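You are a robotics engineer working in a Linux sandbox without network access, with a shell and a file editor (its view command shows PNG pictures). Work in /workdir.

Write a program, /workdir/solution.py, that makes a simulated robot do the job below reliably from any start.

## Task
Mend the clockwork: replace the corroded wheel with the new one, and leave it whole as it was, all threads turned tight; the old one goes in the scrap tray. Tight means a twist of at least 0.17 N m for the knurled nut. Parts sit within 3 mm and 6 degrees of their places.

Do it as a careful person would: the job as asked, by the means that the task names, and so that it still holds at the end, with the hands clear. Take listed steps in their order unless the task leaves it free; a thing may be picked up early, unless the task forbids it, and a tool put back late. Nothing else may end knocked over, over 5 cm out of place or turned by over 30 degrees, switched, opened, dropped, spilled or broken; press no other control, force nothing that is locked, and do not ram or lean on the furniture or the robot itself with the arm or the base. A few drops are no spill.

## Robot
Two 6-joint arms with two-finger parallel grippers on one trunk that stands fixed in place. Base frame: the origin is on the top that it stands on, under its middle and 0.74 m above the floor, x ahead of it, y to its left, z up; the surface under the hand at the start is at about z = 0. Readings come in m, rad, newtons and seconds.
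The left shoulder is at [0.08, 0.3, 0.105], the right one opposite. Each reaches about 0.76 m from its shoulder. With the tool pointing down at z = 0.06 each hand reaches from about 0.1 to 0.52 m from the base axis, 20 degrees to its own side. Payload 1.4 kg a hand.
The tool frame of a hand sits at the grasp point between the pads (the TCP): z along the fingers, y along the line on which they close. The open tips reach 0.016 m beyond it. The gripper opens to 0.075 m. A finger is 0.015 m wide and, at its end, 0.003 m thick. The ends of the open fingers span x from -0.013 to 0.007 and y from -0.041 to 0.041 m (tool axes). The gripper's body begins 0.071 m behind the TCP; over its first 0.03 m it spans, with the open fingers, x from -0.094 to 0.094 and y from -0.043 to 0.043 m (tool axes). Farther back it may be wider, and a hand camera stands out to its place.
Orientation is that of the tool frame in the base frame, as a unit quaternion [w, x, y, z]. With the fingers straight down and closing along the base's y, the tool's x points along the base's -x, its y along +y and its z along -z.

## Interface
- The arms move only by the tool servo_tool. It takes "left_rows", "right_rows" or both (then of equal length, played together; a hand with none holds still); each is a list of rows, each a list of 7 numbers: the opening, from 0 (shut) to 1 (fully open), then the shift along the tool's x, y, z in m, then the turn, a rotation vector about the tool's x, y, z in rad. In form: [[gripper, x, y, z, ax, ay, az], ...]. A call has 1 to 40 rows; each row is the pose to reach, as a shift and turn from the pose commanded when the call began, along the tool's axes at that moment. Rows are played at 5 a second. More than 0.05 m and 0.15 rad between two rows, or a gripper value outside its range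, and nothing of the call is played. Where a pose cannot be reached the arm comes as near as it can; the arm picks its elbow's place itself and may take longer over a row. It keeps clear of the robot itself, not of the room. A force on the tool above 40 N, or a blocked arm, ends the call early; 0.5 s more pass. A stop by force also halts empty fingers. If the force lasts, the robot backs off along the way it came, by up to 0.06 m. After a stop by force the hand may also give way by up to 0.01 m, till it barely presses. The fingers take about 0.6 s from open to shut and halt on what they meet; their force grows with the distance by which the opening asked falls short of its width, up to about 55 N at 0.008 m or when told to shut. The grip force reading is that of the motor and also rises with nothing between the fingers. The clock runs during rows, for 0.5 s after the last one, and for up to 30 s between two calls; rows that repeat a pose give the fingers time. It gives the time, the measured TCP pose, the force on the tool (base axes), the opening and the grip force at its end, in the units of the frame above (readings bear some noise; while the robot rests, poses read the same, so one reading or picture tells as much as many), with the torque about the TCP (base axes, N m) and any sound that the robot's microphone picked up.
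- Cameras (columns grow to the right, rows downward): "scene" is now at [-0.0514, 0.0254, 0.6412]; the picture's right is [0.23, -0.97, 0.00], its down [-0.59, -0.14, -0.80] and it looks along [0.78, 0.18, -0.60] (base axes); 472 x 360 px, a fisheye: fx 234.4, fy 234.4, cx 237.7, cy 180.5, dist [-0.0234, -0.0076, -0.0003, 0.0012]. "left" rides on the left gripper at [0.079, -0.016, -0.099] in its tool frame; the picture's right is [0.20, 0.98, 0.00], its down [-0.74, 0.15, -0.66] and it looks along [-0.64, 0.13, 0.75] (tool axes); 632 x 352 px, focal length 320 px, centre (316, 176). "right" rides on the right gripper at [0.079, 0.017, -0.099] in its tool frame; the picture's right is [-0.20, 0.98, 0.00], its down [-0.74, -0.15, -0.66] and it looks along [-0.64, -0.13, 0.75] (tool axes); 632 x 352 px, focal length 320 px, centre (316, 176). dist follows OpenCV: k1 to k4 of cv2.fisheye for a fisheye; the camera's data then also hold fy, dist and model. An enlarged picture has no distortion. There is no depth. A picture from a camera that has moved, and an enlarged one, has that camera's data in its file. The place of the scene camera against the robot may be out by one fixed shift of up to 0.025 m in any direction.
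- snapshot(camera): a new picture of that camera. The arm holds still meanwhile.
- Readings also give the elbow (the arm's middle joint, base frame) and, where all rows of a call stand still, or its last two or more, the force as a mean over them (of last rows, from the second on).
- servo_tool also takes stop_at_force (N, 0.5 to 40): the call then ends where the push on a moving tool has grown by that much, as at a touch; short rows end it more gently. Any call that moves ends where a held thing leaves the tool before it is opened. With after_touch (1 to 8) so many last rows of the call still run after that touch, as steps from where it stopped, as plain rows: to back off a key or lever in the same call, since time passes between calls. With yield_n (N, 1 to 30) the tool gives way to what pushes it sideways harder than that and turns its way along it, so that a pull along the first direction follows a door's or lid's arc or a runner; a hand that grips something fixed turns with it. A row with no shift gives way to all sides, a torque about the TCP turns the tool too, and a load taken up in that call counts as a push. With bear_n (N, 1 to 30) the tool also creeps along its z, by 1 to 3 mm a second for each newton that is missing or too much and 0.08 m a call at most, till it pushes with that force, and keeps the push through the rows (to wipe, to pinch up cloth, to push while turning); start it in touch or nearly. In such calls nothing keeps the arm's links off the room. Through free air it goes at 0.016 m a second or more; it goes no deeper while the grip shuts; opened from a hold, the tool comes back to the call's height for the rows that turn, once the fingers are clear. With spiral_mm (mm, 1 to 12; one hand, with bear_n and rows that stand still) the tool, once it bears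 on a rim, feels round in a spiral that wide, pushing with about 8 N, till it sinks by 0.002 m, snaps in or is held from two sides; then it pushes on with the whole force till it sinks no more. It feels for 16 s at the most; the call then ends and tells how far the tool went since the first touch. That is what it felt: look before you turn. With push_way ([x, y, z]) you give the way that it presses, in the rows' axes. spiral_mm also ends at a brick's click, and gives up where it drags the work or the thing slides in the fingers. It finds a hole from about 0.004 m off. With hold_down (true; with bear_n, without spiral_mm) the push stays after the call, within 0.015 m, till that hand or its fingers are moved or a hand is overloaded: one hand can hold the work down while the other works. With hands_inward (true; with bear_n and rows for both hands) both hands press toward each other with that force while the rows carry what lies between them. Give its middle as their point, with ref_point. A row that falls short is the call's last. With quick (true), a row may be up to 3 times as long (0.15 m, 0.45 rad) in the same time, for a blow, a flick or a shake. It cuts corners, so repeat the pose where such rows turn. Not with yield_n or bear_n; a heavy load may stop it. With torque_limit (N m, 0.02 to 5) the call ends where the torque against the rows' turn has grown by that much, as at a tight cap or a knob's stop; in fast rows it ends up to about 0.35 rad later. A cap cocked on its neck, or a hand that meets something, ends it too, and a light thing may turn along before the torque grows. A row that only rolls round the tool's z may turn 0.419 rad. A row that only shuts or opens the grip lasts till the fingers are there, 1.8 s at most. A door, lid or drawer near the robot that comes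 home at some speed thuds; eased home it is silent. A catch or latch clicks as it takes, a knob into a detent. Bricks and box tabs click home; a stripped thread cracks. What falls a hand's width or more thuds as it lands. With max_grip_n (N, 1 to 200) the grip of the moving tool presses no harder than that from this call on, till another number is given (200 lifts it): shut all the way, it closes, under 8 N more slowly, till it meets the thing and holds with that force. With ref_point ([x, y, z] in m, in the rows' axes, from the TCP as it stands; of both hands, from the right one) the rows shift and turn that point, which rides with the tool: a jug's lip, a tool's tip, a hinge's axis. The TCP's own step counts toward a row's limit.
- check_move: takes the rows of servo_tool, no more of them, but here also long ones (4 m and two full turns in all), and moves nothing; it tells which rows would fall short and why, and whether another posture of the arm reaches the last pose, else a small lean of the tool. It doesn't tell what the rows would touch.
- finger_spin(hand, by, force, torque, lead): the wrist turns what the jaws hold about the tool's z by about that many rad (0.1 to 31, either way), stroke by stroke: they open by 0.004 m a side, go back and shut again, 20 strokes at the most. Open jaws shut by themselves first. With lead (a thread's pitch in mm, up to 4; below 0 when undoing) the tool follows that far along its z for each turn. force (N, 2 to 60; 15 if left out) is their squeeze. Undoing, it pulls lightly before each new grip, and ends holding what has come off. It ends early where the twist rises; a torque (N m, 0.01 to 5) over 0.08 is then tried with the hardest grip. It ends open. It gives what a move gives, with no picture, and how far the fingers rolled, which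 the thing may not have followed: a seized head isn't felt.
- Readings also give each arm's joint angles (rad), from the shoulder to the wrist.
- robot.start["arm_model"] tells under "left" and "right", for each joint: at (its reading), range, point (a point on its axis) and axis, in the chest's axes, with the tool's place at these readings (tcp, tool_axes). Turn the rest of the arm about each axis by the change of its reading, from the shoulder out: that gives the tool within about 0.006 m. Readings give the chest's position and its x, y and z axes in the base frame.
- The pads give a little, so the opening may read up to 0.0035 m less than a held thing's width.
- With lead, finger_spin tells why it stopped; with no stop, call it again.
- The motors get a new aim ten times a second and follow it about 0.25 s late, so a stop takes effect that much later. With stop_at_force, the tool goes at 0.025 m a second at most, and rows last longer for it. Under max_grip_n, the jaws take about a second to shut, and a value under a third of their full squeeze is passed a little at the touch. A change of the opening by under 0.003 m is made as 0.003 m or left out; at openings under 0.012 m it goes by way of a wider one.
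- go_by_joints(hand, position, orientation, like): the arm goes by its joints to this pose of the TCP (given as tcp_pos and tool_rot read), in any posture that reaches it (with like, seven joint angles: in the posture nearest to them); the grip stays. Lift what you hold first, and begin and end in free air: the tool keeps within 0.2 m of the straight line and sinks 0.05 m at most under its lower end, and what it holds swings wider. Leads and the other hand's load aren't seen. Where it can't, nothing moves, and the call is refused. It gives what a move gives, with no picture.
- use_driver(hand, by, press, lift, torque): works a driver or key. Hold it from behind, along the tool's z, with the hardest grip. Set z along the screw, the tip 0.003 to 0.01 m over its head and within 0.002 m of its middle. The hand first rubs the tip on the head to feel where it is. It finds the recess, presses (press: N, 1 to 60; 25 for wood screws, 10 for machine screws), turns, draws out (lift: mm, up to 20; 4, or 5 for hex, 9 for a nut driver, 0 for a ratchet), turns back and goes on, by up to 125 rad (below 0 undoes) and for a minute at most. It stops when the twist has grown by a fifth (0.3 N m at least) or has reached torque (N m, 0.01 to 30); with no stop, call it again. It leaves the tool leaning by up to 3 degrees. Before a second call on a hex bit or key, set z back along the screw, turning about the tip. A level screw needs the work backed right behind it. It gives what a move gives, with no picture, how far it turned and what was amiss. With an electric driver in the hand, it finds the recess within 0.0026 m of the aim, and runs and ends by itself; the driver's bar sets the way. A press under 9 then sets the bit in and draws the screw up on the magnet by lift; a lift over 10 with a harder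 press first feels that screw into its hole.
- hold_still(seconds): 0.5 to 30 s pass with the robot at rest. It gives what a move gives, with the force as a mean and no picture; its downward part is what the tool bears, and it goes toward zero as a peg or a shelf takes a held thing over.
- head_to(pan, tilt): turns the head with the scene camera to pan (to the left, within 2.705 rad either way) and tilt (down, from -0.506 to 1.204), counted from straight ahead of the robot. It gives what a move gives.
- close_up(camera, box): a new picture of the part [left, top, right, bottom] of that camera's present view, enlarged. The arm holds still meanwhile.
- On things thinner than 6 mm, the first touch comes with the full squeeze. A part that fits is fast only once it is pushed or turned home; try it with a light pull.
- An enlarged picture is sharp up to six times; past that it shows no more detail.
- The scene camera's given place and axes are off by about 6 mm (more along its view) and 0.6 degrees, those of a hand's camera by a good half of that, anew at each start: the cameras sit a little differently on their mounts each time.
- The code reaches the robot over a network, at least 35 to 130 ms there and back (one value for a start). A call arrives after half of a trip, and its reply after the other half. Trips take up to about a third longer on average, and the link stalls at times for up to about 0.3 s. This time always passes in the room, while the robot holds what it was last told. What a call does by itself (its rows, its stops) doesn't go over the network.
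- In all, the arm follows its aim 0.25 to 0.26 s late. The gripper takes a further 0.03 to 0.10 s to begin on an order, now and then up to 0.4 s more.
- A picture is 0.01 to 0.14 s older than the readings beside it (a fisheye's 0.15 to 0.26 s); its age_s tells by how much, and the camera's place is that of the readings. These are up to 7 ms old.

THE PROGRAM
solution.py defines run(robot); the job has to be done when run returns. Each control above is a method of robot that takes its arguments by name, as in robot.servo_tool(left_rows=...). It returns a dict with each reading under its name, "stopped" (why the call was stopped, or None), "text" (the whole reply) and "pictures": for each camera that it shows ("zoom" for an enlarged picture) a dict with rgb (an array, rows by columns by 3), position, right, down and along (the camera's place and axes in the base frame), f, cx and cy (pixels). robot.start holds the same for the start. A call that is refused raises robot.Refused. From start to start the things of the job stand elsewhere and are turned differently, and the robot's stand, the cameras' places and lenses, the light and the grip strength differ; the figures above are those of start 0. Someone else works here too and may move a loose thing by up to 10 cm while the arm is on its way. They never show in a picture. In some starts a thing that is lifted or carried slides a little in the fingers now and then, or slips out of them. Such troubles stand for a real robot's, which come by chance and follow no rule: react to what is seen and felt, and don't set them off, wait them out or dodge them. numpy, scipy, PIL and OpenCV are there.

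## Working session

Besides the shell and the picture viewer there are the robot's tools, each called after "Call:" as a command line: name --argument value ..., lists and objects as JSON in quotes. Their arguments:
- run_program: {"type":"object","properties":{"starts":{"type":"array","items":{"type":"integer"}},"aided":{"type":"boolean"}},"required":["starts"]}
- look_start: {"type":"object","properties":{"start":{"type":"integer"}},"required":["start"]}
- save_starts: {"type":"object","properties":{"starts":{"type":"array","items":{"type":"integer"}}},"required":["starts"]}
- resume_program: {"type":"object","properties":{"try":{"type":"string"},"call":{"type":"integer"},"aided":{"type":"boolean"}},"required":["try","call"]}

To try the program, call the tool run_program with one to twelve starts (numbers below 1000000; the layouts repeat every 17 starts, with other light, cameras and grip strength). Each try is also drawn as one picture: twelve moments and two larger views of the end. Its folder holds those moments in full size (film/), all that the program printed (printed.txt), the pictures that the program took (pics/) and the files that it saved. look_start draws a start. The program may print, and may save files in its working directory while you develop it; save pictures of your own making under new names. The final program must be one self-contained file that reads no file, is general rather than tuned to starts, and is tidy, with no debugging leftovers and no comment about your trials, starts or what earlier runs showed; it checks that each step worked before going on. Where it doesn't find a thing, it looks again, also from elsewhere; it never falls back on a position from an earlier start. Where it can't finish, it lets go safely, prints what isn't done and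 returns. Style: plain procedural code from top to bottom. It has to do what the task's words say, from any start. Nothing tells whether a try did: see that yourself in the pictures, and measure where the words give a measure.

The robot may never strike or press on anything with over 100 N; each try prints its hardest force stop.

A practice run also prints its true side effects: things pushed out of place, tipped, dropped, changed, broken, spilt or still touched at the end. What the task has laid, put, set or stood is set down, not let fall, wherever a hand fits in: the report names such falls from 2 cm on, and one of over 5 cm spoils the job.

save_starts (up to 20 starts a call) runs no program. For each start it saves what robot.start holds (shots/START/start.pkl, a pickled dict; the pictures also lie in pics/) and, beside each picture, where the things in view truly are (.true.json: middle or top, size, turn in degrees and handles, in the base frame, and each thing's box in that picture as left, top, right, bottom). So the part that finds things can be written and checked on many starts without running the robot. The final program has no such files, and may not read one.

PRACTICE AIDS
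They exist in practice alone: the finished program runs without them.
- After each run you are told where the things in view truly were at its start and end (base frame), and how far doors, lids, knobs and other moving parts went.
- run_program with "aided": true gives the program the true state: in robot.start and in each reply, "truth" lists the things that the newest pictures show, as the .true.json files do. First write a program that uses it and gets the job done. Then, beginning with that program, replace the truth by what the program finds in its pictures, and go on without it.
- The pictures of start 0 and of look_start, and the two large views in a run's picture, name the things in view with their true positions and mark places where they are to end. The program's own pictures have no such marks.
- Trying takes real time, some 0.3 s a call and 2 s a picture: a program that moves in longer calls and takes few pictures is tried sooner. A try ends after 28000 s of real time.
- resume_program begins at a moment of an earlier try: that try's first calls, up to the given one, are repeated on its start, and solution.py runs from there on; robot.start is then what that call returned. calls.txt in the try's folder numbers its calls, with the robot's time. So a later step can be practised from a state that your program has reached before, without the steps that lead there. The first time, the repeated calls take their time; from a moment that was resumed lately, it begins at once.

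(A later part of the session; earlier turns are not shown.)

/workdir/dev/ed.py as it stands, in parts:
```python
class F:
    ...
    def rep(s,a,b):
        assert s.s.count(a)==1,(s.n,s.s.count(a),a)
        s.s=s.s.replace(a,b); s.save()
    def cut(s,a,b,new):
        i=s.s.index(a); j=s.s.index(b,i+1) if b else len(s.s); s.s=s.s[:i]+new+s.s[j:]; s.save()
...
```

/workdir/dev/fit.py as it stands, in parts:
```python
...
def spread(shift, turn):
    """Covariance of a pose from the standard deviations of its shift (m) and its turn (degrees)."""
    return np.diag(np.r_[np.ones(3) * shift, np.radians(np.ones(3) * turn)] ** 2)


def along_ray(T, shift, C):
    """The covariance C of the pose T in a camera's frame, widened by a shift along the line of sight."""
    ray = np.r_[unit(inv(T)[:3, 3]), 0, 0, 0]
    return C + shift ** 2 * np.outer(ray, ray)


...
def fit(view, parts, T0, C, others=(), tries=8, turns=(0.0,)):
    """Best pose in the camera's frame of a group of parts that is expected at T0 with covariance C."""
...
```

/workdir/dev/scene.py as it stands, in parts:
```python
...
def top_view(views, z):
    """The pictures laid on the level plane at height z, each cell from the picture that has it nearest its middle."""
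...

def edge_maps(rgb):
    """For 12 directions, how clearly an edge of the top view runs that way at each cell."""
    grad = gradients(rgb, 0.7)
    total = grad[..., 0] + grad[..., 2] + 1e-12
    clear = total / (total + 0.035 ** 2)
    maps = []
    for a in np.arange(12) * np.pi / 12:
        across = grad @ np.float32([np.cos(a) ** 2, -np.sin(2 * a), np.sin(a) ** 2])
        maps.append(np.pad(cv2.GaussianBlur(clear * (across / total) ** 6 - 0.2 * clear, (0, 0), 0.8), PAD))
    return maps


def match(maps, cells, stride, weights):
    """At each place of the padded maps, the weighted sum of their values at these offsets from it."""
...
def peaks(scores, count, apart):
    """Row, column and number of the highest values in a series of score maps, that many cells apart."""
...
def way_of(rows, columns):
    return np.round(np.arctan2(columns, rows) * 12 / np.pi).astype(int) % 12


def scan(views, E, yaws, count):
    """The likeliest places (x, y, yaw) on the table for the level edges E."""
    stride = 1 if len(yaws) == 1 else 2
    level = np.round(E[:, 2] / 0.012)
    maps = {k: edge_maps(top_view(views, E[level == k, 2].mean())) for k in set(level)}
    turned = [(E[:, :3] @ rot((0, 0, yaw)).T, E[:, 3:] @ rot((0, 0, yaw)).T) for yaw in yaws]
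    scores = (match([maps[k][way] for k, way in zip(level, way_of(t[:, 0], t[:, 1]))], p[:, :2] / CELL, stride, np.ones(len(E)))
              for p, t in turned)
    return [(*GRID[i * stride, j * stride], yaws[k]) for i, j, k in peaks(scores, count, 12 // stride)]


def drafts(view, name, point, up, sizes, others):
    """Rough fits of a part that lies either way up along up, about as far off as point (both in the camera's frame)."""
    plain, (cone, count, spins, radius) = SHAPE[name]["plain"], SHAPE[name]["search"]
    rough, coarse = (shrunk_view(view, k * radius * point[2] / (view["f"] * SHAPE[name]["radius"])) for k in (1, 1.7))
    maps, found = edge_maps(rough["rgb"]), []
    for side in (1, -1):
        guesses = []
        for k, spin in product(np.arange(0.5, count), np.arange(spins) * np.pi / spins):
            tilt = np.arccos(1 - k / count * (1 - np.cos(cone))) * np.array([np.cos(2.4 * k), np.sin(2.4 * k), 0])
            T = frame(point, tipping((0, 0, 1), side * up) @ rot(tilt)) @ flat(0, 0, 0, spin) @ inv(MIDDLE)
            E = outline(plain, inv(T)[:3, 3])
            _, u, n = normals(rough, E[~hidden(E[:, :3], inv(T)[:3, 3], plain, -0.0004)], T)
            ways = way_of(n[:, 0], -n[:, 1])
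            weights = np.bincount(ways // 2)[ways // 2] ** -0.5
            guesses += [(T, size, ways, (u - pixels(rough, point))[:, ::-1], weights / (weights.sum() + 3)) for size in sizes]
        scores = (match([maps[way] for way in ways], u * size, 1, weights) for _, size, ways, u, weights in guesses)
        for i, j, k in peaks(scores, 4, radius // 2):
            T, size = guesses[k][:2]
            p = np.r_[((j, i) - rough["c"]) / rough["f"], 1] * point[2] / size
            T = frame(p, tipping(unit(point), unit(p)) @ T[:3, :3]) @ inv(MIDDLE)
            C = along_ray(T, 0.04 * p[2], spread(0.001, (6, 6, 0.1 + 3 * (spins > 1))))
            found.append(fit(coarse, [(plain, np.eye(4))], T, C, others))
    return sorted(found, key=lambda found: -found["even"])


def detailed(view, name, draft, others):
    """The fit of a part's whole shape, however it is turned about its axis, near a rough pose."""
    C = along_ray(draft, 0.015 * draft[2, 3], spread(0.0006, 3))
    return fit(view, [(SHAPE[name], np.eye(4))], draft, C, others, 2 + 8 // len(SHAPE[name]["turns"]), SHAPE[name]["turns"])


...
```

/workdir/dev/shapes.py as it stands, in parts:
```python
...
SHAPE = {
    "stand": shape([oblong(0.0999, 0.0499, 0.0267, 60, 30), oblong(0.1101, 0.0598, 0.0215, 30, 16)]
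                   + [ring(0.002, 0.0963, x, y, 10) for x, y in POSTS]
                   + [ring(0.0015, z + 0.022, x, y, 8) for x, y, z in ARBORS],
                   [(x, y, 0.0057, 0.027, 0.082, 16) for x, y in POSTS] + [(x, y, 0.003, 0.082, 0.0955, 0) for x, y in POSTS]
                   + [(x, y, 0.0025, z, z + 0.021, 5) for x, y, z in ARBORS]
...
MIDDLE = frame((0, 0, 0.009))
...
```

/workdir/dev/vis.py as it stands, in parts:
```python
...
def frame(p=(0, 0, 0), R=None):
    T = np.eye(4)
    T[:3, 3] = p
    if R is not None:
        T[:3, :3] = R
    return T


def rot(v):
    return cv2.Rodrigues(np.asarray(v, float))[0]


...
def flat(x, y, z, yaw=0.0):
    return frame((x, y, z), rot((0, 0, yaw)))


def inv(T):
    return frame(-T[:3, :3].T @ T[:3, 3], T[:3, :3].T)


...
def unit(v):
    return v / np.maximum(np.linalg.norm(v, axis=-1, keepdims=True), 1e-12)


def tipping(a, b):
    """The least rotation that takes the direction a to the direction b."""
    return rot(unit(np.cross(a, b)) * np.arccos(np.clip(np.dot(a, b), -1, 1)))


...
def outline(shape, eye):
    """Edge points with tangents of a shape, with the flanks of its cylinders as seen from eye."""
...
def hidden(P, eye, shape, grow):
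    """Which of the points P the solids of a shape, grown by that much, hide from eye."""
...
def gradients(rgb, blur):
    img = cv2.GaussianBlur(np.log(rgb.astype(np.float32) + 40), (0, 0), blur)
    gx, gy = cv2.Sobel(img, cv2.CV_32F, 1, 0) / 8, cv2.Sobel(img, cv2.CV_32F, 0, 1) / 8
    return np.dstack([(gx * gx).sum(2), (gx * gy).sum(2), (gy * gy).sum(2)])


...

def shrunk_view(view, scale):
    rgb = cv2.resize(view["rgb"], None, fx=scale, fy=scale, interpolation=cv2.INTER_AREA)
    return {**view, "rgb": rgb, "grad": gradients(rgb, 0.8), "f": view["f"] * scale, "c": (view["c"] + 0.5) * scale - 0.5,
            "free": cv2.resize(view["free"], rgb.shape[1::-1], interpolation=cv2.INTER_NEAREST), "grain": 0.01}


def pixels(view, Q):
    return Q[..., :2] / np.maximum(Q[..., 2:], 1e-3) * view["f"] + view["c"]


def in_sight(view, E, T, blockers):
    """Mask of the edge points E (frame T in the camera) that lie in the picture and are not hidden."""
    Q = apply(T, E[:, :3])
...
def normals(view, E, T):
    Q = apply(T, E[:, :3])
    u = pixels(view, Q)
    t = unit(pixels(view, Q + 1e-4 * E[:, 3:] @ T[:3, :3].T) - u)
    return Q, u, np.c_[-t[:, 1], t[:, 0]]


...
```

```bash
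cd /workdir/dev; sed -n 331,650p job.py; cat t_spot.py t_set.py ph.py
```

```text
    return P


def set_down(robot, hand, P):
    """Stand the held part at P on the table or in the tray."""
    name, B = WORLD["held"][hand]
    travel(robot, hand, need(tool_for(hand, name, P, B), "the place is out of reach"))
    sight_held(robot, hand)
    W = need(tool_for(hand, name, P, WORLD["held"][hand][1], 0.02), "the place is out of reach")
    creep(robot, hand, raised(W, 0.03))
    creep(robot, hand, raised(W, -0.004), 0.007)
    for _ in range(6):
        state(hand, "down")
        if lag(hand)[2] > 0.005:
            break
        nudge(robot, hand, (0, 0, -0.003))
    need(lag(hand)[2] > 0.004, "there is nothing to stand it on")
    P = let_go(robot, hand)
    note(name, sight_part(robot, hand, name, P, 0.003, 3))
    say("set down", name, untwist(WORLD["loose"][name]))


def park(robot, name):
    """Stand a part upright on the bare table."""
    hand = in_hand(robot, name)
    set_down(robot, hand, free_place(hand))


def fetch(robot, name):
    """Get a part into a hand that can bring it to where it belongs, by way of the table if need be."""
    for _ in range(4):
        hand = in_hand(robot, name)
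        if suits(hand, name, WORLD["held"][hand][1], 0.04):
            return hand
        park(robot, name)
    raise Mishap("no hand can bring it there")


def scrap(robot, name):
    """Lay a wheel in the scrap tray."""
    hand, tray = fetch(robot, name), WORLD["tray"]
    way = bearing(hand, tray[:3, 3])
    travel(robot, hand, pointing(apply(flat(*tray[:3, 3], way), (-0.05, -0.13 * ARM[hand]["side"], 0)), way), z=0.15)
    view = look(robot, hand)
    blank(view, apply(inv(ARM[hand]["mount"]) @ WORLD["held"][hand][1], ring(0.032, 0.01)[:, :3]))
    view["pose"] = camera_pose(hand, view)
    seen = tray_in([view])
    say("tray", tray[:2, 3], None if seen is None else seen[:2, 3]); cv2.imwrite("tray.jpg", top_view([view], 0.016)[::-1, ::-1, ::-1])
    WORLD["doubt"] = seen is None or np.linalg.norm((seen - tray)[:3, 3]) > 0.035
    need(not WORLD["doubt"], "the tray is not where it was")
    set_down(robot, hand, seen)
    P = WORLD["loose"][name]
    need(np.linalg.norm((P - seen)[:2, 3]) < 0.025 and P[2, 2] > 0.98, "it does not lie flat in the tray")


# ---------------------------------------------------------------- fitting a part on its pins

def shrunk(v, by):
    return unit(v) * max(np.linalg.norm(v) - by, 0)


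def misfit(hand, goal):
    """Where the held part is, the level shift and the turn that put it over the goal, and how far its holes are off."""
    name, B = WORLD["held"][hand]
    now = true_tool(hand) @ B
    shift = (goal - now)[:3, 3] * (1, 1, 0)
    turn = np.r_[shrunk(np.cross(now[:3, 2], (0, 0, 1))[:2], 0.012), yaw_of(inv(now) @ goal) * (name == "bridge")]
    return now[:3, 3], shift, turn, np.linalg.norm(shift) + 0.07 * abs(turn[2]) + 0.03 * np.linalg.norm(turn[:2])


def watch(robot, hand):
    view = sight_held(robot, hand)
    check_stand(robot, hand, view if WORLD["held"][hand][0] == "bridge" else None)


def thread_on(robot, hand):
    """Lower the held part, steering by the pictures, till its pins have entered it."""
    name, B = WORLD["held"][hand]
    meet_stand(robot, hand)
    travel(robot, hand, need(tool_for(hand, name, seat(name), B), "its seat is out of reach"))
    watch(robot, hand)
    B, pin = WORLD["held"][hand][1], SHAPE[name]["pin"]
    W = need(tool_for(hand, name, seat(name), B, 0.02), "its seat is out of reach")
    goal = W @ B
    creep(robot, hand, raised(W, pin + 0.011), 0.02)
    free, blocked, middle = lag(hand)[2], 0, goal
    for _ in range(30):
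        watch(robot, hand)
        p, shift, turn, off = misfit(hand, goal)
        above = p[2] - goal[2, 3] - pin
        say("thread", name, "above %.1f off %.1f" % (above * 1e3, off * 1e3), (shift[:2] * 1e3).round(1), np.degrees(turn).round(1), "lag", (lag(hand) * 1e3).round(1))
        need(off < 0.02, "it has shifted in the fingers")
        if above < -0.003:
            need(off < 0.003, "it went down beside its pin")
            return goal
        if above < 0.001 and lag(hand)[2] > free + 0.0045 or above < 0.005 and lag(hand)[2] > free + 0.007:
            blocked += 1
            drop = (0.0, 0.002, -0.012)[(blocked - 1) % 3]
            if drop < 0:
                way = heading(W) + (0, np.pi, np.pi / 2, -np.pi / 2)[(blocked // 3 - 1) % 4] + np.pi * (above > 0)
                goal = frame((0.0012 * np.cos(way), 0.0012 * np.sin(way), 0)) @ middle
        elif off < 0.0009:
            drop = np.clip(above - 0.002, 0.004, 0.006)
        else:
            drop = np.clip(above - 0.003, 0.0, 0.005)
        nudge(robot, hand, 0.8 * shift - (0, 0, drop), 0.8 * turn, p, step=0.003)
        for _ in range(4 if off > 0.0009 or above > drop else 0):
            p, shift, turn, off = misfit(hand, goal)
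            if off > 0.0005 and np.linalg.norm(lag(hand)[:2]) < 0.007:
                nudge(robot, hand, shift, turn, p)
    raise Mishap("it does not go on")


def put_on(robot, hand):
    """Slide the held wheel or bridge down onto its seat."""
    name = WORLD["held"][hand][0]
    goal = thread_on(robot, hand)
    for _ in range(3):
        height = (true_tool(hand) @ WORLD["held"][hand][1] - goal)[2, 3]
        nudge(robot, hand, (0, 0, lag(hand)[2] - height - 0.006), step=0.004)
        watch(robot, hand)
        state(hand, "pressed")
        if (true_tool(hand) @ WORLD["held"][hand][1] - goal)[2, 3] < 0.0015:
            break
    P = let_go(robot, hand)
    WORLD["fitted"][name] = inv(WORLD["stand"]) @ P
    sight_stand(hand, look(robot, hand))
    P = sight_part(robot, hand, name, P, 0.002, 2)
    note(name, P)
    say("seated", name, ((inv(seat(name)) @ P)[:3, 3] * 1e3).round(1), np.degrees(P[:2, 2]).round(1))
    need(name in WORLD["fitted"], "it is not on its seat")


# ---------------------------------------------------------------- the nuts

def arc(hand, name, lean, a, b, rise_a, rise_b, step):
    """Tool poses that turn a nut from the heading a to the heading b."""
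    n = max(1, int(np.ceil(abs(b - a) / step)))
    poses = [nut_pose(name, a + (b - a) * t, lean, rise_a + (rise_b - rise_a) * t) for t in np.arange(1, n + 1) / n]
    return [forward(hand, need(joints_for(hand, W, -0.03), "it is out of reach"))[0] for W in poses]


def heading_now(hand, name):
    ahead = bearing(hand, seat(name)[:3, 3])
    return ahead + wrapped(heading(true_tool(hand, ARM[hand]["aim"])) - ahead)


def stroke(robot, hand, name, lean, a, b, rise_a, rise_b, grip):
    """Open, go back to the heading a, shut to the width grip, and turn the nut to the heading b."""
    back = arc(hand, name, lean, heading_now(hand, name), a, rise_a, rise_a, 0.42)
    turn = arc(hand, name, lean, a, b, rise_a, rise_b, 0.42) if a != b else []
    grips = [0.035 / 0.075] * (len(back) + 2) + [grip / 0.075] * (len(turn) + 1)
    play(robot, hand, [ARM[hand]["aim"]] + back + back[-1:] * 2 + turn, grips, quick=True)


def nut_height(robot, hand, name, guess):
    """How far a nut on its stud stands above its seat."""
    WORLD["fitted"][name] = raised(frame(SEAT[name]), guess)
    sight_stand(hand, look(robot, hand))
    P = raised(seat(name), guess)
    view = look(robot, hand, apply(P, (0, 0, 0.01)), field(name) + 0.006)
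    camera = camera_pose(hand, view)
    found = fit_part(view, name, inv(camera) @ P, spread(np.array([0.0006, 0.0006, 0.003]), 1))
    WORLD["last seen"][name] = P[:3, 3]
    if found["score"] < 0.25:
        note(name, None)
    say("nut", ((camera @ found["pose"] - seat(name))[:3, 3] * 1e3).round(1))
    return (camera @ found["pose"] - seat(name))[2, 3]


def reach_nut(robot, name):
    """Bring the open fingers round a nut on its stud. Returns the hand, its lean and the ends of its strokes."""
    hand, lean, _, _ = nut_grip(name)
    P = WORLD["stand"] @ WORLD["fitted"][name]
    reach_fitted(robot, hand, name, need(tool_for(hand, name, P, usual_hold(name, lean)), "it is out of reach"))
    return nut_grip(name, [hand])


def unscrew(robot, name):
    """Turn a nut off its stud and lift it away."""
    hand, lean, a, b = reach_nut(robot, name)
    height = nut_height(robot, hand, name, WORLD["fitted"][name][2, 3] - SEAT[name][2])
    for _ in range(30):
        up = min(height, THREAD)
        stroke(robot, hand, name, lean, a, b, up, up + 0.003, 0.0)
        height += PITCH * (b - a) / (2 * np.pi)
        state(hand, "height %.1f" % (height * 1e3))
        need(ARM[hand]["width"] > 0.02, "the fingers came off it")
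        if height > THREAD + 0.0003:
            nudge(robot, hand, (0, 0, 0.006))
            state(hand, "pull")
            height = nut_height(robot, hand, name, THREAD + 0.003)
            if height > THREAD + 0.002:
                return lift(robot, hand, name, raised(seat(name), height))
            nudge(robot, hand, (0, 0, -0.008))
    raise Mishap("it does not come off")


def twist_felt(hand):
    return -ARM[hand]["moment"] @ ARM[hand]["read"][:3, 2]


def tighten(robot, hand, name, lean, a, b, up):
    """Turn a nut slowly with the full grip till it is tight. False if the stroke ends before that."""
    stroke(robot, hand, name, lean, b, b, up, up, 0.0)
    reply = play(robot, hand, arc(hand, name, lean, b, a + 0.3, up, up, 0.12), torque_limit=0.13)
    way, firm = heading_now(hand, name), 0
    state(hand, "slow to %.2f of %.2f" % (way, a))
    while reply["stopped"] and way > a + 0.1:
        way -= 0.05 if twist_felt(hand) > 0.12 else 0.1
        play(robot, hand, arc(hand, name, lean, way, way, up, up, 1))
        say("torque %.2f lag %.3f" % (twist_felt(hand), rotvec((ARM[hand]["read"] @ inv(ARM[hand]["aim"]))[:3, :3])[2]))
        firm += twist_felt(hand) > 0.32
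        if firm > 5 or firm > 1 and twist_felt(hand) > 0.42:
            ease(robot, hand)
            return True
    ease(robot, hand)
    return False


def screw_on(robot, hand):
    """Put the held nut on its stud and turn it tight."""
    name = WORLD["held"][hand][0]
    thread_on(robot, hand)
    nudge(robot, hand, (0, 0, min(lag(hand)[2] - 0.004, 0)))
    ease(robot, hand)
    set_grip(robot, hand, 0.035)
    del WORLD["held"][hand]
    WORLD["fitted"][name] = raised(frame(SEAT[name]), THREAD)
    turn_home(robot, name, *nut_grip(name, [hand]))


def turn_home(robot, name, hand, lean, a, b):
    """Run a nut down its stud with light strokes, then tighten it."""
    look_from, travel_down = heading_now(hand, name), PITCH * (b - a) / (2 * np.pi)
    height = WORLD["fitted"][name][2, 3] - SEAT[name][2]
    for _ in range(6):
        height = nut_height(robot, hand, name, height)
        if height > THREAD + 0.003:
            note(name, raised(seat(name), height))
            raise Mishap("it has not reached its thread")
        sag = max(-lag(hand)[2], 0)
        for _ in range(int(min(height - 0.0008, 0.0045) / travel_down)):
            stroke(robot, hand, name, lean, b, a, height + sag - 0.001, height + sag - 0.0015 - travel_down, 0.0225)
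            height -= travel_down
            state(hand, "fast")
        tight = height < 0.0016 and any(tighten(robot, hand, name, lean, a, b, sag) for _ in range(3))
        stroke(robot, hand, name, lean, look_from, look_from, height + sag, height + sag, 0.035)
        if tight:
            need(nut_height(robot, hand, name, 0.0) < 0.0015, "it binds before it is home")
            return
    raise Mishap("it does not get tight")


# ---------------------------------------------------------------- the job

def take_off(robot, name):
    if name in NUTS and name in WORLD["fitted"]:
        unscrew(robot, name)
    park(robot, name)


def put_back(robot, name):
    if holder(name):
        park(robot, name)
    if name not in WORLD["fitted"]:
        (screw_on if name in NUTS else put_on)(robot, fetch(robot, name))
    elif name in NUTS:
        turn_home(robot, name, *reach_nut(robot, name))


def find(robot, name):
    if name not in WORLD["loose"]:
        search(robot, name)


STEPS = ([(find, "new wheel")] + [(take_off, name) for name in (*NUTS, "bridge", "escape wheel", "third wheel")]
         + [(scrap, "old wheel")] + [(put_back, name) for name in ("new wheel", "third wheel", "escape wheel", "bridge", *NUTS)])


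def free_hands(robot):
    """Open fingers that carry nothing, lest they drag what they are shut on, and lift what is held clear."""
    for hand, arm in ARM.items():
        if hand in WORLD["held"] and not gripping(hand):
            WORLD["last seen"][WORLD["held"].pop(hand)[0]] = true_tool(hand)[:3, 3]
        if hand in WORLD["held"]:
            draw_off(robot, hand)
        elif arm["grip"] < 0.35:
            set_grip(robot, hand, max(arm["width"] + 0.012, 0.028))
        if arm["adrift"]:
            rest(robot, hand)


def persist(robot, step, name):
    """Do a step, and begin it anew from how things then are if it goes wrong. False if it never works."""
    for WORLD["attempt"] in range(8):
        try:
            if WORLD["attempt"]:
                free_hands(robot)
            if not (holder(name) or name in WORLD["fitted"] or name in WORLD["loose"]):
                search(robot, name)
            elif WORLD["doubt"]:
                overlook(robot)
            step(robot, name)
            return True
        except (Mishap, robot.Refused) as mishap:
            print(f"{name}: {mishap}")
            say("MISHAP", name, mishap)
    return False


def begin(robot):
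    WORLD.update({"stand": None, "attempt": 0, "doubt": False, "head": np.eye(4), "loose": {}, "held": {}, "last seen": {},
                  "fitted": {name: frame(SEAT[name]) for name in SEAT if name != "new wheel"}})
    set_up_arms(robot.start)
    for hand in ARM:
        calibrate_camera(hand, robot.start["pictures"][hand])
from t_set import *
from multiprocessing import Pool
SIZES=(0.93,1.04,1.17,1.32,1.5)
def err(d,T):
    P=d['camera']@T; c=apply(P,(0,0,{'bridge':.008,'first nut':.0065}.get(d['name'],.0125))); return np.linalg.norm(c-d['true']['centre']),np.degrees(np.arccos(P[2,2]))
def one(a):
    run,n=a; d=photo(n,run); d2=photo(n+1,run); name=d['name']=d2['name']=NAME.get(d['tag'],d['tag']); t=time.time()
    WORLD.update(d['WORLD']); ci=inv(d['camera']); others=[(p,ci@WORLD['stand']@B) for p,B in movement_parts(name)[1:]]
    R=drafts(d['v'],name,apply(ci,d['point']),ci[:3,2],SIZES,others); t1=time.time()-t
    e=[err(d,r['pose']) for r in R]; k=next((i for i in range(len(R)) if e[i][0]<0.035),None)
    s='%s/%-2d %-6s t%-3d rank %s e%.2f | '%(run[-2:],n,name[:6],d['true']['tilt'],k,R[k or 0]['even'])
    ci=inv(d2['camera']); p=apply(ci@d['camera']@R[k]['pose'],MIDDLE[:3,3]) if k is not None else apply(ci,d['true']['centre'])
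    R=drafts(d2['v'],name,p,ci[:3,2],(0.93,1,1.07),others); R=sorted([detailed(d2['v'],name,r['pose'],others) for r in R[:4]],key=lambda r:-r['even'])
    s+=' '.join('%.2f,%.2f/%dmm/%d°'%(r['score'],r['even'],err(d2,r['pose'])[0]*1e3,err(d2,r['pose'])[1]) for r in R[:2])+' %.0f+%.0fs'%(t1,time.time()-t-t1)
    if abs(err(d2,R[0]['pose'])[1]-d['true']['tilt'])>8 or err(d2,R[0]['pose'])[0]>.035: s+=' BAD'
    im=cv2.resize(show(d2['v'],[(SHAPE[name],np.eye(4))],R[0]['pose'],others)[:,110:522],None,fx=.4,fy=.4,interpolation=cv2.INTER_AREA)
    cv2.putText(im,'%s/%d %.2f'%(run[-2:],n,R[0]['even']),(2,12),0,.42,(255,255,0),1)
    return s,im
if __name__=='__main__':
    A=[a for a in dataset() if len(sys.argv)<2 or any(x=='%s/%d'%(a[0][-2:],a[1]) or x in photo(a[1],a[0])['tag'] for x in sys.argv[1:])]
    A.sort(key=lambda a:a[1])
    R=Pool(2).map(one,A,1)
    for r in R: print(r[0])
    save('m',grid([r[1] for r in R],8))
from ph import *
NAME={'knurled nut':'first nut','dial bridge':'bridge','corroded wheel':'old wheel'}
def dataset():
    D=[]
    for f in sorted(glob.glob('/workdir/runs/022_start*/p0*.pkl')):
        n=int(f[-7:-4]); run=f.split('/')[3]
        if n%2: D.append((run,n))
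    return D
if __name__=='__main__':
    I=[]
    for run,n in dataset():
        d=photo(n+1,run); im=cv2.resize(bright(d['v']['rgb'])[:,110:522],None,fx=.4,fy=.4,interpolation=cv2.INTER_AREA)
        cv2.putText(im,'%s/%d %s t%d'%(run[-2:],n,d['tag'][:6],d['true']['tilt']),(2,12),0,.42,(255,255,0),1); I.append(im)
    save('m',grid(I,8)); print(len(I))
import pickle,json,glob,time,sys
exec(''.join(open('/workdir/dev/'+f).read() for f in 'vis.py fit.py shapes.py arm.py scene.py plan.py'.split()))
from util import load,grid,save,dots
np.set_printoptions(precision=4,suppress=True,linewidth=170)
def photo(n,run='014_start24'):
    d=pickle.load(open(f'/workdir/runs/{run}/p{n:03d}.pkl','rb')); pic=dict(d['pic']); pic['rgb']=cv2.imread(f'/workdir/runs/{run}/p{n:03d}.png')[:,:,::-1].copy()
    v=view_of(pic); v['free']=np.unpackbits(d['free'])[:v['free'].size].reshape(v['free'].shape); d['v']=v; return d
def bright(im): return np.clip(255*(im/max(np.percentile(im,99),1))**0.7,0,255).astype(np.uint8)
def rect(v,T,z,R=0.036,n=360):
    g=np.linspace(-R,R,n); P=np.dstack([*np.meshgrid(g,-g),np.full((n,n),z)])
    u=pixels(v,apply(T,P)).astype(np.float32); return cv2.remap(v['rgb'],u[...,0],u[...,1],cv2.INTER_CUBIC)
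_J={}
def vtrace(f):
    d=pickle.load(open(f,'rb')); pic=dict(d['pic']); run=f[:f.rindex('/')]
    if 'png' in d: pic['rgb']=cv2.imdecode(d['png'],1)
    else:
        if run not in _J: _J[run]=[(j,json.load(open(j))) for j in sorted(glob.glob(run+'/pics/*.json')) if 'true' not in j]
        j=min(_J[run],key=lambda a:np.abs(np.array(a[1]['position'])-pic['position']).sum()+abs(a[1]['f']-pic['f']))[0]
        pic['rgb']=cv2.imread(j[:-5]+'.png')[:,:,::-1].copy()
    v=view_of(pic); v['free']=np.unpackbits(d['free'])[:v['free'].size].reshape(v['free'].shape); d['v']=v; return d
NEW={'nut 1':'first nut','nut 2':'second nut','old':'old wheel','new':'new wheel','third':'third wheel','escape':'escape wheel'}
def nm(n): return NEW.get(n,n)
def show(v,parts,T,others=()):
    im=bright(v['rgb']); E=seen_edges(v,parts,T,others); dots(im,pixels(v,apply(T,E[:,:3])),(255,0,0)); return im
def mm(D): return (untwist(D)*[1e3,1e3,1e3,57.3,57.3,57.3]).round(1)
```

```bash
cd /workdir/dev; export OMP_NUM_THREADS=1 OPENBLAS_NUM_THREADS=1; cat util.py e14.py; python3 t_set.py
```

```text
import json,cv2,numpy as np,pickle,glob
np.set_printoptions(precision=4,suppress=True,linewidth=150)
def load(f):
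    d=json.load(open(f[:-4]+'.json')); d={k:(np.array(v) if isinstance(v,list) else v) for k,v in d.items()}
    d['rgb']=cv2.imread(f)[:,:,::-1].copy(); return d
def dots(im,u,col,sc=1):
    for p in u:
        if abs(p).max()<5000: cv2.circle(im,tuple(np.round(((p+0.5)*sc-0.5)*16).astype(int)),12,col,-1,cv2.LINE_AA,4)
def grid(I,cols):
    H=max(i.shape[0] for i in I);W=max(i.shape[1] for i in I)
    M=np.zeros((H*((len(I)+cols-1)//cols),W*cols,3),np.uint8)
    for k,i in enumerate(I): M[k//cols*H:k//cols*H+i.shape[0],k%cols*W:k%cols*W+i.shape[1]]=i
    return M
def save(name,im): cv2.imwrite('/workdir/pics/'+name+'.png',im[:,:,::-1])


def shot(view, tag, **more):
    DBG["p"] = DBG.get("p", 0) + 1
    cv2.imwrite("p%03d.png" % DBG["p"], view["rgb"][:, :, ::-1])
    pickle.dump({"tag": tag, "pic": DBG["pic"], "free": np.packbits(view["free"]), "ARM": ARM, "WORLD": WORLD, **more}, open("p%03d.pkl" % DBG["p"], "wb"))


def main(robot):
    begin(robot)
    persist(robot, find, "new wheel")
    rng = np.random.default_rng(int(WORLD["stand"][0, 3] * 1e6))
    order = [*NUTS, "bridge", "escape wheel", "third wheel", "old wheel", "new wheel"]
    for name in order:
        def drop(robot, name):
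            hand = holder(name) or (unscrew(robot, name) if name in NUTS and name in WORLD["fitted"] else take(robot, name))
            for _ in range(200):
                p = WORLD["stand"][:3, 3] + rng.normal(size=3) * (0.1, 0.14, 0)
                near = np.linalg.norm((p - WORLD["stand"][:3, 3])) < 0.14
                if p[0] > 0.17 and p[0] < 0.4 and (not near or name in ("old wheel", "new wheel") or rng.random() < 0.15):
                    W = pointing((p[0], p[1], 0.15), bearing(hand, p) + rng.uniform(-1, 1), rng.uniform(0, 0.9))
                    if joints_for(hand, W, 0.1) is not None: break
            swing(robot, hand, W)
            play(robot, hand, [ARM[hand]["aim"] @ twist(np.r_[0, 0, -0.003 * k, 0, 0, 0]) for k in range(3)], [1.0] * 3)
            del WORLD["held"][hand]
            WORLD["last seen"][name] = p
            say("dropped", name, p)
            swing(robot, hand, pointing((*ARM[hand]["point"][0][:2] + 0.25 * unit(from_base(hand, p)), 0.15), bearing(hand, p)))
        persist(robot, drop, name)
    views = overlook(robot)
    checkpoint("dropped")
    truth = {t["name"]: t for t in robot.snapshot(camera="scene")["truth"]}
    say("truth", truth)
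    say("changes", np.round(changes(top_view(views, 0.008), WORLD["at first"], ~WORLD["bare"]), 3).tolist())
    pickle.dump((top_view(views, 0.008), truth), open("after.pkl", "wb"))
    for tname, t in truth.items():
        if any(k in tname for k in ("nut", "bridge", "wheel")):
            true = np.array(t["centre"])
            point = np.r_[true[:2] + rng.normal(size=2) * 0.01, 0.015]
            for hand, W in vantages(point):
                try:
                    meet_stand(robot, hand); make_way(robot, hand)
                    if passable(robot, hand, [W], 0.075):
                        swing(robot, hand, W, 0.075 if rng.random() < 0.5 else 0.03)
                        for size in ((0.3, 0.2) if "bridge" in tname else (0.16, 0.075) if "wheel" in tname else (0.12, 0.04)):
                            view = look(robot, hand, point if size > 0.1 else true, size)
                            shot(view, tname, camera=camera_pose(hand, view), point=point if size > 0.1 else true, true=t, hand=hand, size=size)
                        break
                except Mishap as m:
                    print(tname, m)
    checkpoint("end")
48
```

View /workdir/pics/m.png

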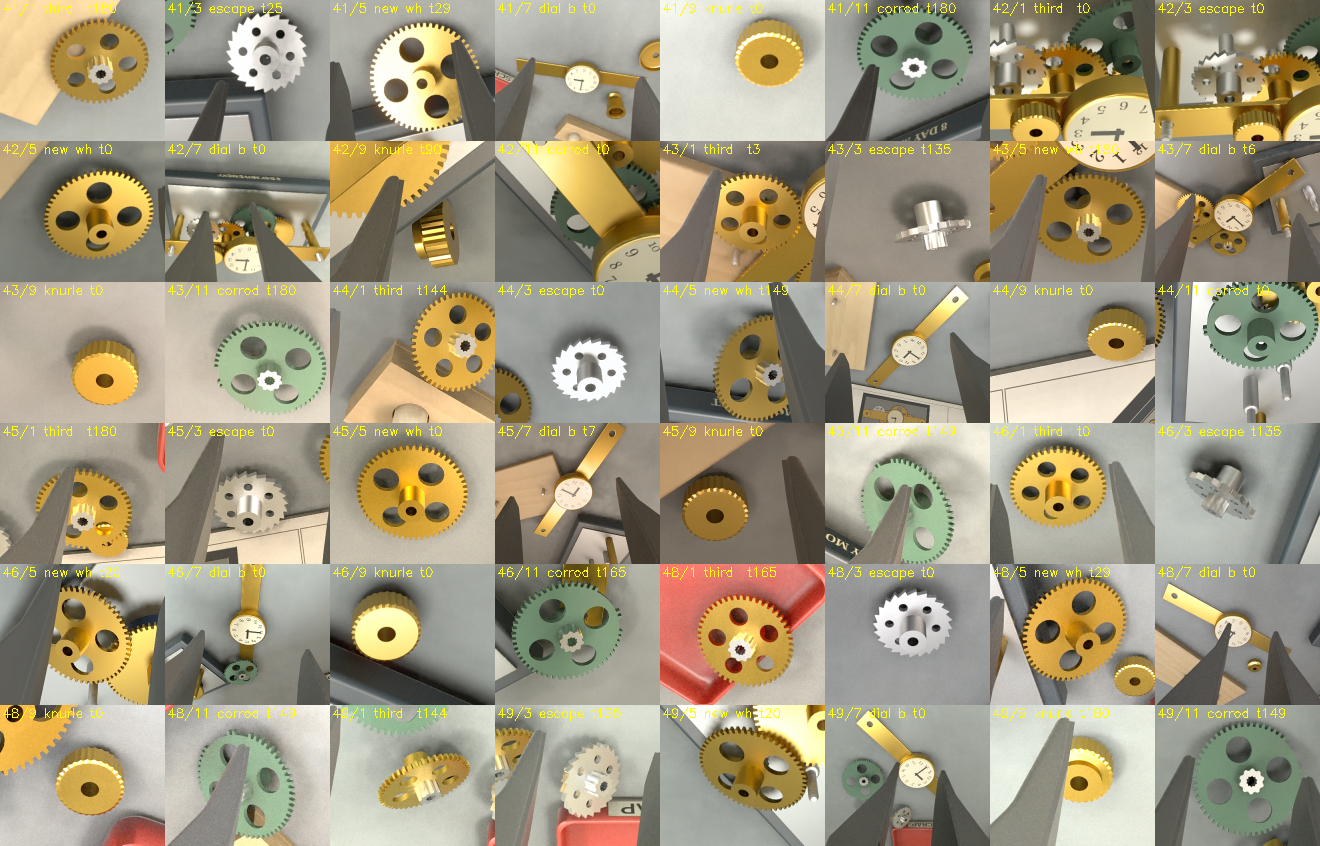

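```bash
cd /workdir/dev; export OMP_NUM_THREADS=1 OPENBLAS_NUM_THREADS=1; cat ed.py; python3 - <<'E'
from ed import F
F('fit.py').cut('def shrunk_view','def pixels','''def shrunk_view(view, scale):
    """A smaller view that keeps only the edges which were crisp, and so not those of shadows."""
    def shrink(image):
        return cv2.resize(image, None, fx=scale, fy=scale, interpolation=cv2.INTER_AREA)
    grad = gradients(shrink(view["rgb"]), 0.7)
    crisp = np.maximum(view["grad"][..., 0] + view["grad"][..., 2] - max(3 * view["grain"], 0.012) ** 2, 0) * view["free"]
    crisp = cv2.GaussianBlur(shrink(np.float32(crisp)), (0, 0), 0.7) * 2 / scale
    return {"grad": grad * np.minimum(crisp / (grad[..., 0] + grad[..., 2] + 1e-9), 1)[..., None], "grain": 0.01,
            "f": view["f"] * scale, "c": (view["c"] + 0.5) * scale - 0.5, "free": shrink(view["free"])}


''')
F('scene.py').rep('''def edge_maps(rgb):
    """For 12 directions, how clearly an edge of the top view runs that way at each cell."""
    grad = gradients(rgb, 0.7)
''','''def edge_maps(grad):
    """For 12 directions, how clearly an edge runs that way at each cell."""
''')
F('scene.py').rep('edge_maps(top_view(views, E[level == k, 2].mean()))','edge_maps(gradients(top_view(views, E[level == k, 2].mean()), 0.7))')
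F('scene.py').rep('edge_maps(rough["rgb"])','edge_maps(rough["grad"])')
E
time python3 t_spot.py | cut -c1-110
```

```text
class F:
    def __init__(s,n): s.n='/workdir/dev/'+n; s.s=open(s.n).read()
    def rep(s,a,b):
        assert s.s.count(a)==1,(s.n,s.s.count(a),a)
        s.s=s.s.replace(a,b); s.save()
    def cut(s,a,b,new):
        i=s.s.index(a); j=s.s.index(b,i+1) if b else len(s.s); s.s=s.s[:i]+new+s.s[j:]; s.save()
    def save(s): open(s.n,'w').write(s.s)
41/1  third  t180 rank 0 e0.82 | 0.50,0.43/10mm/178° 0.30,0.28/18mm/3° 1+2s
42/1  third  t0   rank None e0.17 | 0.60,0.22/51mm/139° 0.56,0.15/21mm/135° 1+2s BAD
43/1  third  t3   rank None e0.70 | 0.85,0.80/7mm/2° 0.29,0.26/64mm/112° 1+2s
44/1  third  t144 rank 0 e0.77 | 0.88,0.85/23mm/144° 0.27,0.22/28mm/33° 1+2s
45/1  third  t180 rank None e0.43 | 0.21,0.20/47mm/119° 0.20,0.18/12mm/22° 1+2s BAD
46/1  third  t0   rank 0 e0.62 | 0.23,0.18/9mm/169° 0.21,0.17/10mm/8° 1+2s BAD
48/1  third  t165 rank 0 e0.72 | 0.81,0.79/3mm/165° 0.54,0.47/6mm/14° 1+2s
49/1  third  t144 rank 0 e0.62 | 0.24,0.19/11mm/37° 0.20,0.18/4mm/149° 1+2s BAD
41/3  escape t25  rank 3 e0.29 | 0.32,0.30/14mm/164° 0.21,0.18/43mm/22° 1+1s BAD
42/3  escape t0   rank None e0.09 | 0.71,0.22/30mm/138° 0.14,0.10/22mm/36° 1+1s BAD
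43/3  escape t135 rank 0 e0.46 | 0.24,0.22/13mm/168° 0.21,0.18/23mm/13° 1+1s BAD
44/3  escape t0   rank 0 e0.62 | 0.86,0.83/17mm/0° 0.31,0.29/17mm/179° 1+1s
45/3  escape t0   rank 0 e0.45 | 0.32,0.27/19mm/177° 0.23,0.20/26mm/55° 1+1s BAD
46/3  escape t135 rank None e0.60 | 0.71,0.63/8mm/134° 0.19,0.17/29mm/56° 1+1s
48/3  escape t0   rank 0 e0.56 | 0.92,0.88/4mm/0° 0.34,0.33/8mm/179° 1+1s
49/3  escape t135 rank 0 e0.49 | 0.73,0.67/7mm/135° 0.30,0.25/10mm/43° 1+1s
41/5  new wh t29  rank 0 e0.61 | 0.36,0.35/13mm/147° 0.25,0.21/75mm/62° 1+1s BAD
42/5  new wh t0   rank 0 e0.60 | 0.22,0.18/8mm/58° 0.20,0.16/8mm/169° 1+1s BAD
43/5  new wh t180 rank 0 e0.67 | 0.82,0.79/8mm/179° 0.31,0.23/63mm/155° 1+1s
44/5  new wh t149 rank 0 e0.54 | 0.73,0.68/15mm/148° 0.25,0.19/19mm/29° 1+1s
45/5  new wh t0   rank 0 e0.62 | 0.46,0.45/7mm/178° 0.21,0.17/9mm/15° 1+1s BAD
46/5  new wh t20  rank None e0.33 | 0.24,0.21/26mm/164° 0.16,0.14/12mm/17° 1+1s BAD
48/5  new wh t29  rank 0 e0.74 | 0.91,0.89/3mm/29° 0.40,0.38/5mm/150° 1+1s
49/5  new wh t20  rank 0 e0.54 | 0.81,0.75/5mm/20° 0.39,0.36/9mm/159° 1+1s
41/7  bridge t0   rank 0 e0.71 | 0.59,0.46/23mm/3° 0.25,0.23/47mm/143° 5+3s
42/7  bridge t0   rank None e0.25 | 0.31,0.08/108mm/111° 0.29,0.07/109mm/117° 5+2s BAD
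43/7  bridge t6   rank 0 e0.42 | 0.28,0.22/21mm/22° 0.22,0.19/27mm/164° 5+3s BAD
44/7  bridge t0   rank 0 e0.60 | 0.83,0.77/14mm/1° 0.42,0.37/16mm/146° 5+3s
45/7  bridge t7   rank 0 e0.67 | 0.87,0.81/14mm/6° 0.24,0.23/19mm/168° 5+2s
46/7  bridge t0   rank 0 e0.62 | 0.72,0.67/13mm/0° 0.37,0.31/33mm/161° 5+2s
48/7  bridge t0   rank 0 e0.51 | 0.86,0.79/3mm/2° 0.50,0.37/10mm/174° 5+3s
49/7  bridge t0   rank 0 e0.55 | 0.91,0.83/7mm/2° 0.48,0.41/10mm/147° 5+2s
41/9  first  t0   rank 0 e0.60 | 0.72,0.61/14mm/0° 0.26,0.22/20mm/162° 2+1s
42/9  first  t90  rank None e0.38 | 0.18,0.04/36mm/68° 0.26,0.03/23mm/63° 2+1s BAD
43/9  first  t0   rank 0 e0.75 | 0.83,0.75/11mm/0° 0.27,0.25/17mm/80° 2+1s
44/9  first  t0   rank 0 e0.75 | 0.27,0.25/26mm/45° 0.31,0.22/31mm/161° 2+1s BAD
45/9  first  t0   rank 0 e0.68 | 0.32,0.24/36mm/8° 0.29,0.21/16mm/165° 2+1s BAD
46/9  first  t0   rank 1 e0.45 | 0.26,0.23/29mm/15° 0.23,0.20/50mm/148° 2+1s BAD
48/9  first  t0   rank 0 e0.68 | 0.80,0.68/4mm/0° 0.29,0.26/9mm/75° 2+1s
49/9  first  t180 rank 0 e0.68 | 0.37,0.29/4mm/143° 0.27,0.20/6mm/38° 2+1s BAD
41/11 old wh t180 rank 0 e0.36 | 0.77,0.69/10mm/179° 0.18,0.16/25mm/153° 1+1s
42/11 old wh t0   rank None e0.31 | 0.25,0.11/29mm/118° 0.15,0.11/38mm/30° 1+1s BAD
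43/11 old wh t180 rank 0 e0.54 | 0.15,0.15/24mm/120° 0.14,0.13/32mm/61° 1+1s BAD
44/11 old wh t0   rank 0 e0.59 | 0.82,0.78/17mm/0° 0.39,0.36/19mm/178° 1+1s
45/11 old wh t149 rank 1 e0.01 | 0.17,0.14/8mm/44° 0.29,0.13/28mm/128° 1+1s BAD
46/11 old wh t165 rank 0 e0.65 | 0.76,0.70/7mm/165° 0.25,0.21/25mm/19° 1+1s
48/11 old wh t149 rank 2 e0.36 | 0.19,0.17/9mm/118° 0.17,0.15/33mm/108° 1+1s BAD
49/11 old wh t149 rank 0 e0.64 | 0.68,0.61/7mm/150° 0.33,0.30/8mm/25° 1+1sTraceback (most recent call last):
  File "<stdin>", line 2, in <module>
  File "/workdir/dev/ed.py", line 7, in cut
    i=s.s.index(a); j=s.s.index(b,i+1) if b else len(s.s); s.s=s.s[:i]+new+s.s[j:]; s.save()
ValueError: substring not found

real	1m15.959s
user	2m28.803s
sys	0m0.390s
```

```bash
cd /workdir/dev; export OMP_NUM_THREADS=1 OPENBLAS_NUM_THREADS=1; python3 - <<'E'
from ed import F
F('vis.py').cut('def shrunk_view','def pixels','''def shrunk_view(view, scale):
    """A smaller view that keeps only the edges which were crisp, and so not those of shadows."""
    def shrink(image):
        return cv2.resize(image, None, fx=scale, fy=scale, interpolation=cv2.INTER_AREA)
    grad = gradients(shrink(view["rgb"]), 0.7)
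    crisp = np.maximum(view["grad"][..., 0] + view["grad"][..., 2] - max(3 * view["grain"], 0.012) ** 2, 0) * view["free"]
    crisp = cv2.GaussianBlur(shrink(np.float32(crisp)), (0, 0), 0.7) * np.float32(2 / scale)
    return {"grad": grad * np.minimum(crisp / (grad[..., 0] + grad[..., 2] + 1e-9), 1)[..., None], "grain": 0.01,
            "f": view["f"] * scale, "c": (view["c"] + 0.5) * scale - 0.5, "free": shrink(view["free"])}


''')
F('scene.py').rep('''def edge_maps(rgb):
    """For 12 directions, how clearly an edge of the top view runs that way at each cell."""
    grad = gradients(rgb, 0.7)
''','''def edge_maps(grad):
    """For 12 directions, how clearly an edge runs that way at each cell."""
''')
F('scene.py').rep('edge_maps(top_view(views, E[level == k, 2].mean()))','edge_maps(gradients(top_view(views, E[level == k, 2].mean()), 0.7))')
F('scene.py').rep('edge_maps(rough["rgb"])','edge_maps(rough["grad"])')
E
python3 t_spot.py > /tmp/o.txt; grep -c BAD /tmp/o.txt; grep BAD /tmp/o.txt | cut -c1-100
```

```text
21
42/1  third  t0   rank None e0.03 | 0.70,0.22/49mm/41° 0.60,0.19/51mm/139° 1+3s BAD
43/1  third  t3   rank None e0.70 | 0.29,0.26/64mm/112° 0.28,0.22/57mm/66° 1+2s BAD
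45/1  third  t180 rank None e0.01 | 0.27,0.26/55mm/119° 0.22,0.21/40mm/121° 1+2s BAD
41/3  escape t25  rank 0 e0.40 | 0.60,0.55/12mm/39° 0.44,0.42/13mm/158° 1+1s BAD
42/3  escape t0   rank None e0.70 | 0.37,0.29/23mm/139° 0.60,0.27/34mm/141° 1+1s BAD
45/3  escape t0   rank 0 e0.36 | 0.25,0.23/32mm/53° 0.17,0.14/29mm/125° 1+1s BAD
41/5  new wh t29  rank 0 e0.61 | 0.48,0.43/12mm/152° 0.23,0.19/69mm/57° 1+1s BAD
42/5  new wh t0   rank 0 e0.59 | 0.51,0.48/17mm/178° 0.22,0.18/8mm/58° 1+1s BAD
45/5  new wh t0   rank 0 e0.74 | 0.45,0.43/7mm/178° 0.15,0.13/6mm/48° 1+1s BAD
46/5  new wh t20  rank None e0.32 | 0.23,0.20/25mm/171° 0.19,0.16/8mm/57° 1+1s BAD
42/7  bridge t0   rank None e0.27 | 0.31,0.15/103mm/62° 0.36,0.11/98mm/115° 5+2s BAD
43/7  bridge t6   rank 0 e0.48 | 0.29,0.24/32mm/20° 0.27,0.21/44mm/34° 5+2s BAD
48/7  bridge t0   rank 0 e0.47 | 0.60,0.49/10mm/16° 0.29,0.21/12mm/149° 5+3s BAD
42/9  first  t90  rank None e0.38 | 0.18,0.16/45mm/33° 0.27,0.06/29mm/114° 2+1s BAD
44/9  first  t0   rank 0 e0.74 | 0.27,0.24/26mm/45° 0.30,0.23/28mm/160° 2+1s BAD
45/9  first  t0   rank 0 e0.66 | 0.30,0.22/37mm/8° 0.29,0.22/15mm/165° 2+1s BAD
46/9  first  t0   rank 1 e0.43 | 0.26,0.23/17mm/25° 0.29,0.23/15mm/164° 2+1s BAD
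49/9  first  t180 rank 0 e0.58 | 0.37,0.29/4mm/143° 0.34,0.28/4mm/36° 2+1s BAD
42/11 old wh t0   rank None e0.39 | 0.63,0.09/18mm/115° 0.09,0.07/25mm/53° 1+1s BAD
45/11 old wh t149 rank None e0.12 | 0.19,0.16/14mm/65° 0.16,0.12/19mm/110° 1+1s BAD
48/11 old wh t149 rank 2 e0.51 | 0.19,0.17/9mm/114° 0.17,0.15/6mm/59° 1+1s BAD
```

```bash
cd /workdir/dev; export OMP_NUM_THREADS=1 OPENBLAS_NUM_THREADS=1; python3 - <<'E'
from ed import F
F('scene.py').cut('def drafts','def detailed','''def drafts(view, name, point, up, sizes, others, places, each):
    """Rough fits of a part that lies either way up along up, about as far off as point (both in the camera's frame):
    at each of its likeliest places, so many with different axes."""
    plain, (cone, count, spins, radius) = SHAPE[name]["plain"], SHAPE[name]["search"]
    rough, coarse = (shrunk_view(view, k * radius * point[2] / (view["f"] * SHAPE[name]["radius"])) for k in (1, 1.7))
    maps, guesses, scores, found = edge_maps(rough["grad"]), [], [], []
    for side, k, spin in product((1, -1), np.arange(0.5, count), np.arange(spins) * np.pi / spins):
        tilt = np.arccos(1 - k / count * (1 - np.cos(cone))) * np.array([np.cos(2.4 * k), np.sin(2.4 * k), 0])
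        T = frame(point, tipping((0, 0, 1), side * up) @ rot(tilt)) @ flat(0, 0, 0, spin) @ inv(MIDDLE)
        E = outline(plain, inv(T)[:3, 3])
        _, u, n = normals(rough, E[~hidden(E[:, :3], inv(T)[:3, 3], plain, -0.0004)], T)
        ways = way_of(n[:, 0], -n[:, 1])
        weights = np.bincount(ways // 2)[ways // 2] ** -0.5
        for size in sizes:
            guesses.append((T[:3, :3], size))
            scores.append(match([maps[way] for way in ways], (u - pixels(rough, point))[:, ::-1] * size, 1, weights / (weights.sum() + 3)))
    scores, axes = np.array(scores), np.array([R[:, 2] for R, _ in guesses])
    for i, j, _ in peaks(scores, places, radius // 2):
        i, j = max(i - radius // 4, 0), max(j - radius // 4, 0)
        near = scores[:, i:i + radius // 2 + 1, j:j + radius // 2 + 1].copy()
        for _ in range(each):
            k, down, across = np.unravel_index(near.argmax(), near.shape)
            near[axes @ axes[k] > 0.96] = -1
            R, size = guesses[k]
            p = np.r_[((j + across, i + down) - rough["c"]) / rough["f"], 1] * point[2] / size
            T = frame(p, tipping(unit(point), unit(p)) @ R) @ inv(MIDDLE)
            C = along_ray(T, 0.04 * p[2], spread(0.001, (6, 6, 0.1 + 3 * (spins > 1))))
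            found.append(fit(coarse, [(plain, np.eye(4))], T, C, others))
    return sorted(found, key=lambda found: -found["even"])


''')
s=open('t_spot.py').read()
s=s.replace("SIZES,others)","SIZES,others,5,2)").replace("(0.93,1,1.07),others); R=sorted([detailed(d2['v'],name,r['pose'],others) for r in R[:4]]","(0.9,0.95,1,1.05,1.1),others,2,8); R=sorted([dict(detailed(d2['v'],name,r['pose'],others),k=k) for k,r in enumerate(R)]")
s=s.replace("' %.0f+%.0fs'%","' k%d'%R[0]['k']+' %.0f+%.0fs'%")
open('t_spot.py','w').write(s)
E
time python3 t_spot.py > /tmp/o.txt; grep -c BAD /tmp/o.txt; grep BAD /tmp/o.txt | cut -c1-100; grep -v BAD /tmp/o.txt | grep -o ' k[0-9]*' | xargs
```

```text
8
42/1  third  t0   rank None e0.03 | 0.21,0.17/37mm/43° 0.19,0.16/39mm/136° k4 1+7s BAD
43/1  third  t3   rank None e0.70 | 0.18,0.14/37mm/137° 0.25,0.08/30mm/48° k1 2+8s BAD
42/3  escape t0   rank 2 e0.04 | 0.55,0.51/56mm/138° 0.56,0.33/41mm/138° k1 2+2s BAD
43/3  escape t135 rank 0 e0.47 | 0.48,0.43/39mm/128° 0.47,0.34/24mm/51° k0 1+2s BAD
41/5  new wh t29  rank 0 e0.61 | 0.42,0.40/15mm/150° 0.40,0.38/10mm/156° k5 1+3s BAD
42/7  bridge t0   rank None e0.27 | 0.30,0.17/105mm/60° 0.40,0.14/103mm/54° k2 6+4s BAD
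42/9  first  t90  rank None e0.38 | 0.43,0.13/53mm/62° 0.15,0.08/28mm/128° k11 2+2s BAD
42/11 old wh t0   rank None e0.62 | 0.24,0.15/32mm/111° 0.61,0.12/26mm/115° k1 1+2s BAD
k0 k3 k0 k1 k0 k0 k4 k0 k2 k0 k0 k0 k1 k0 k1 k2 k1 k0 k1 k1 k0 k1 k0 k0 k0 k0 k1 k2 k0 k0 k0 k0 k0 k0 k0 k0 k0 k0 k0 k0
real	2m21.400s
user	4m30.528s
sys	0m6.185s
```

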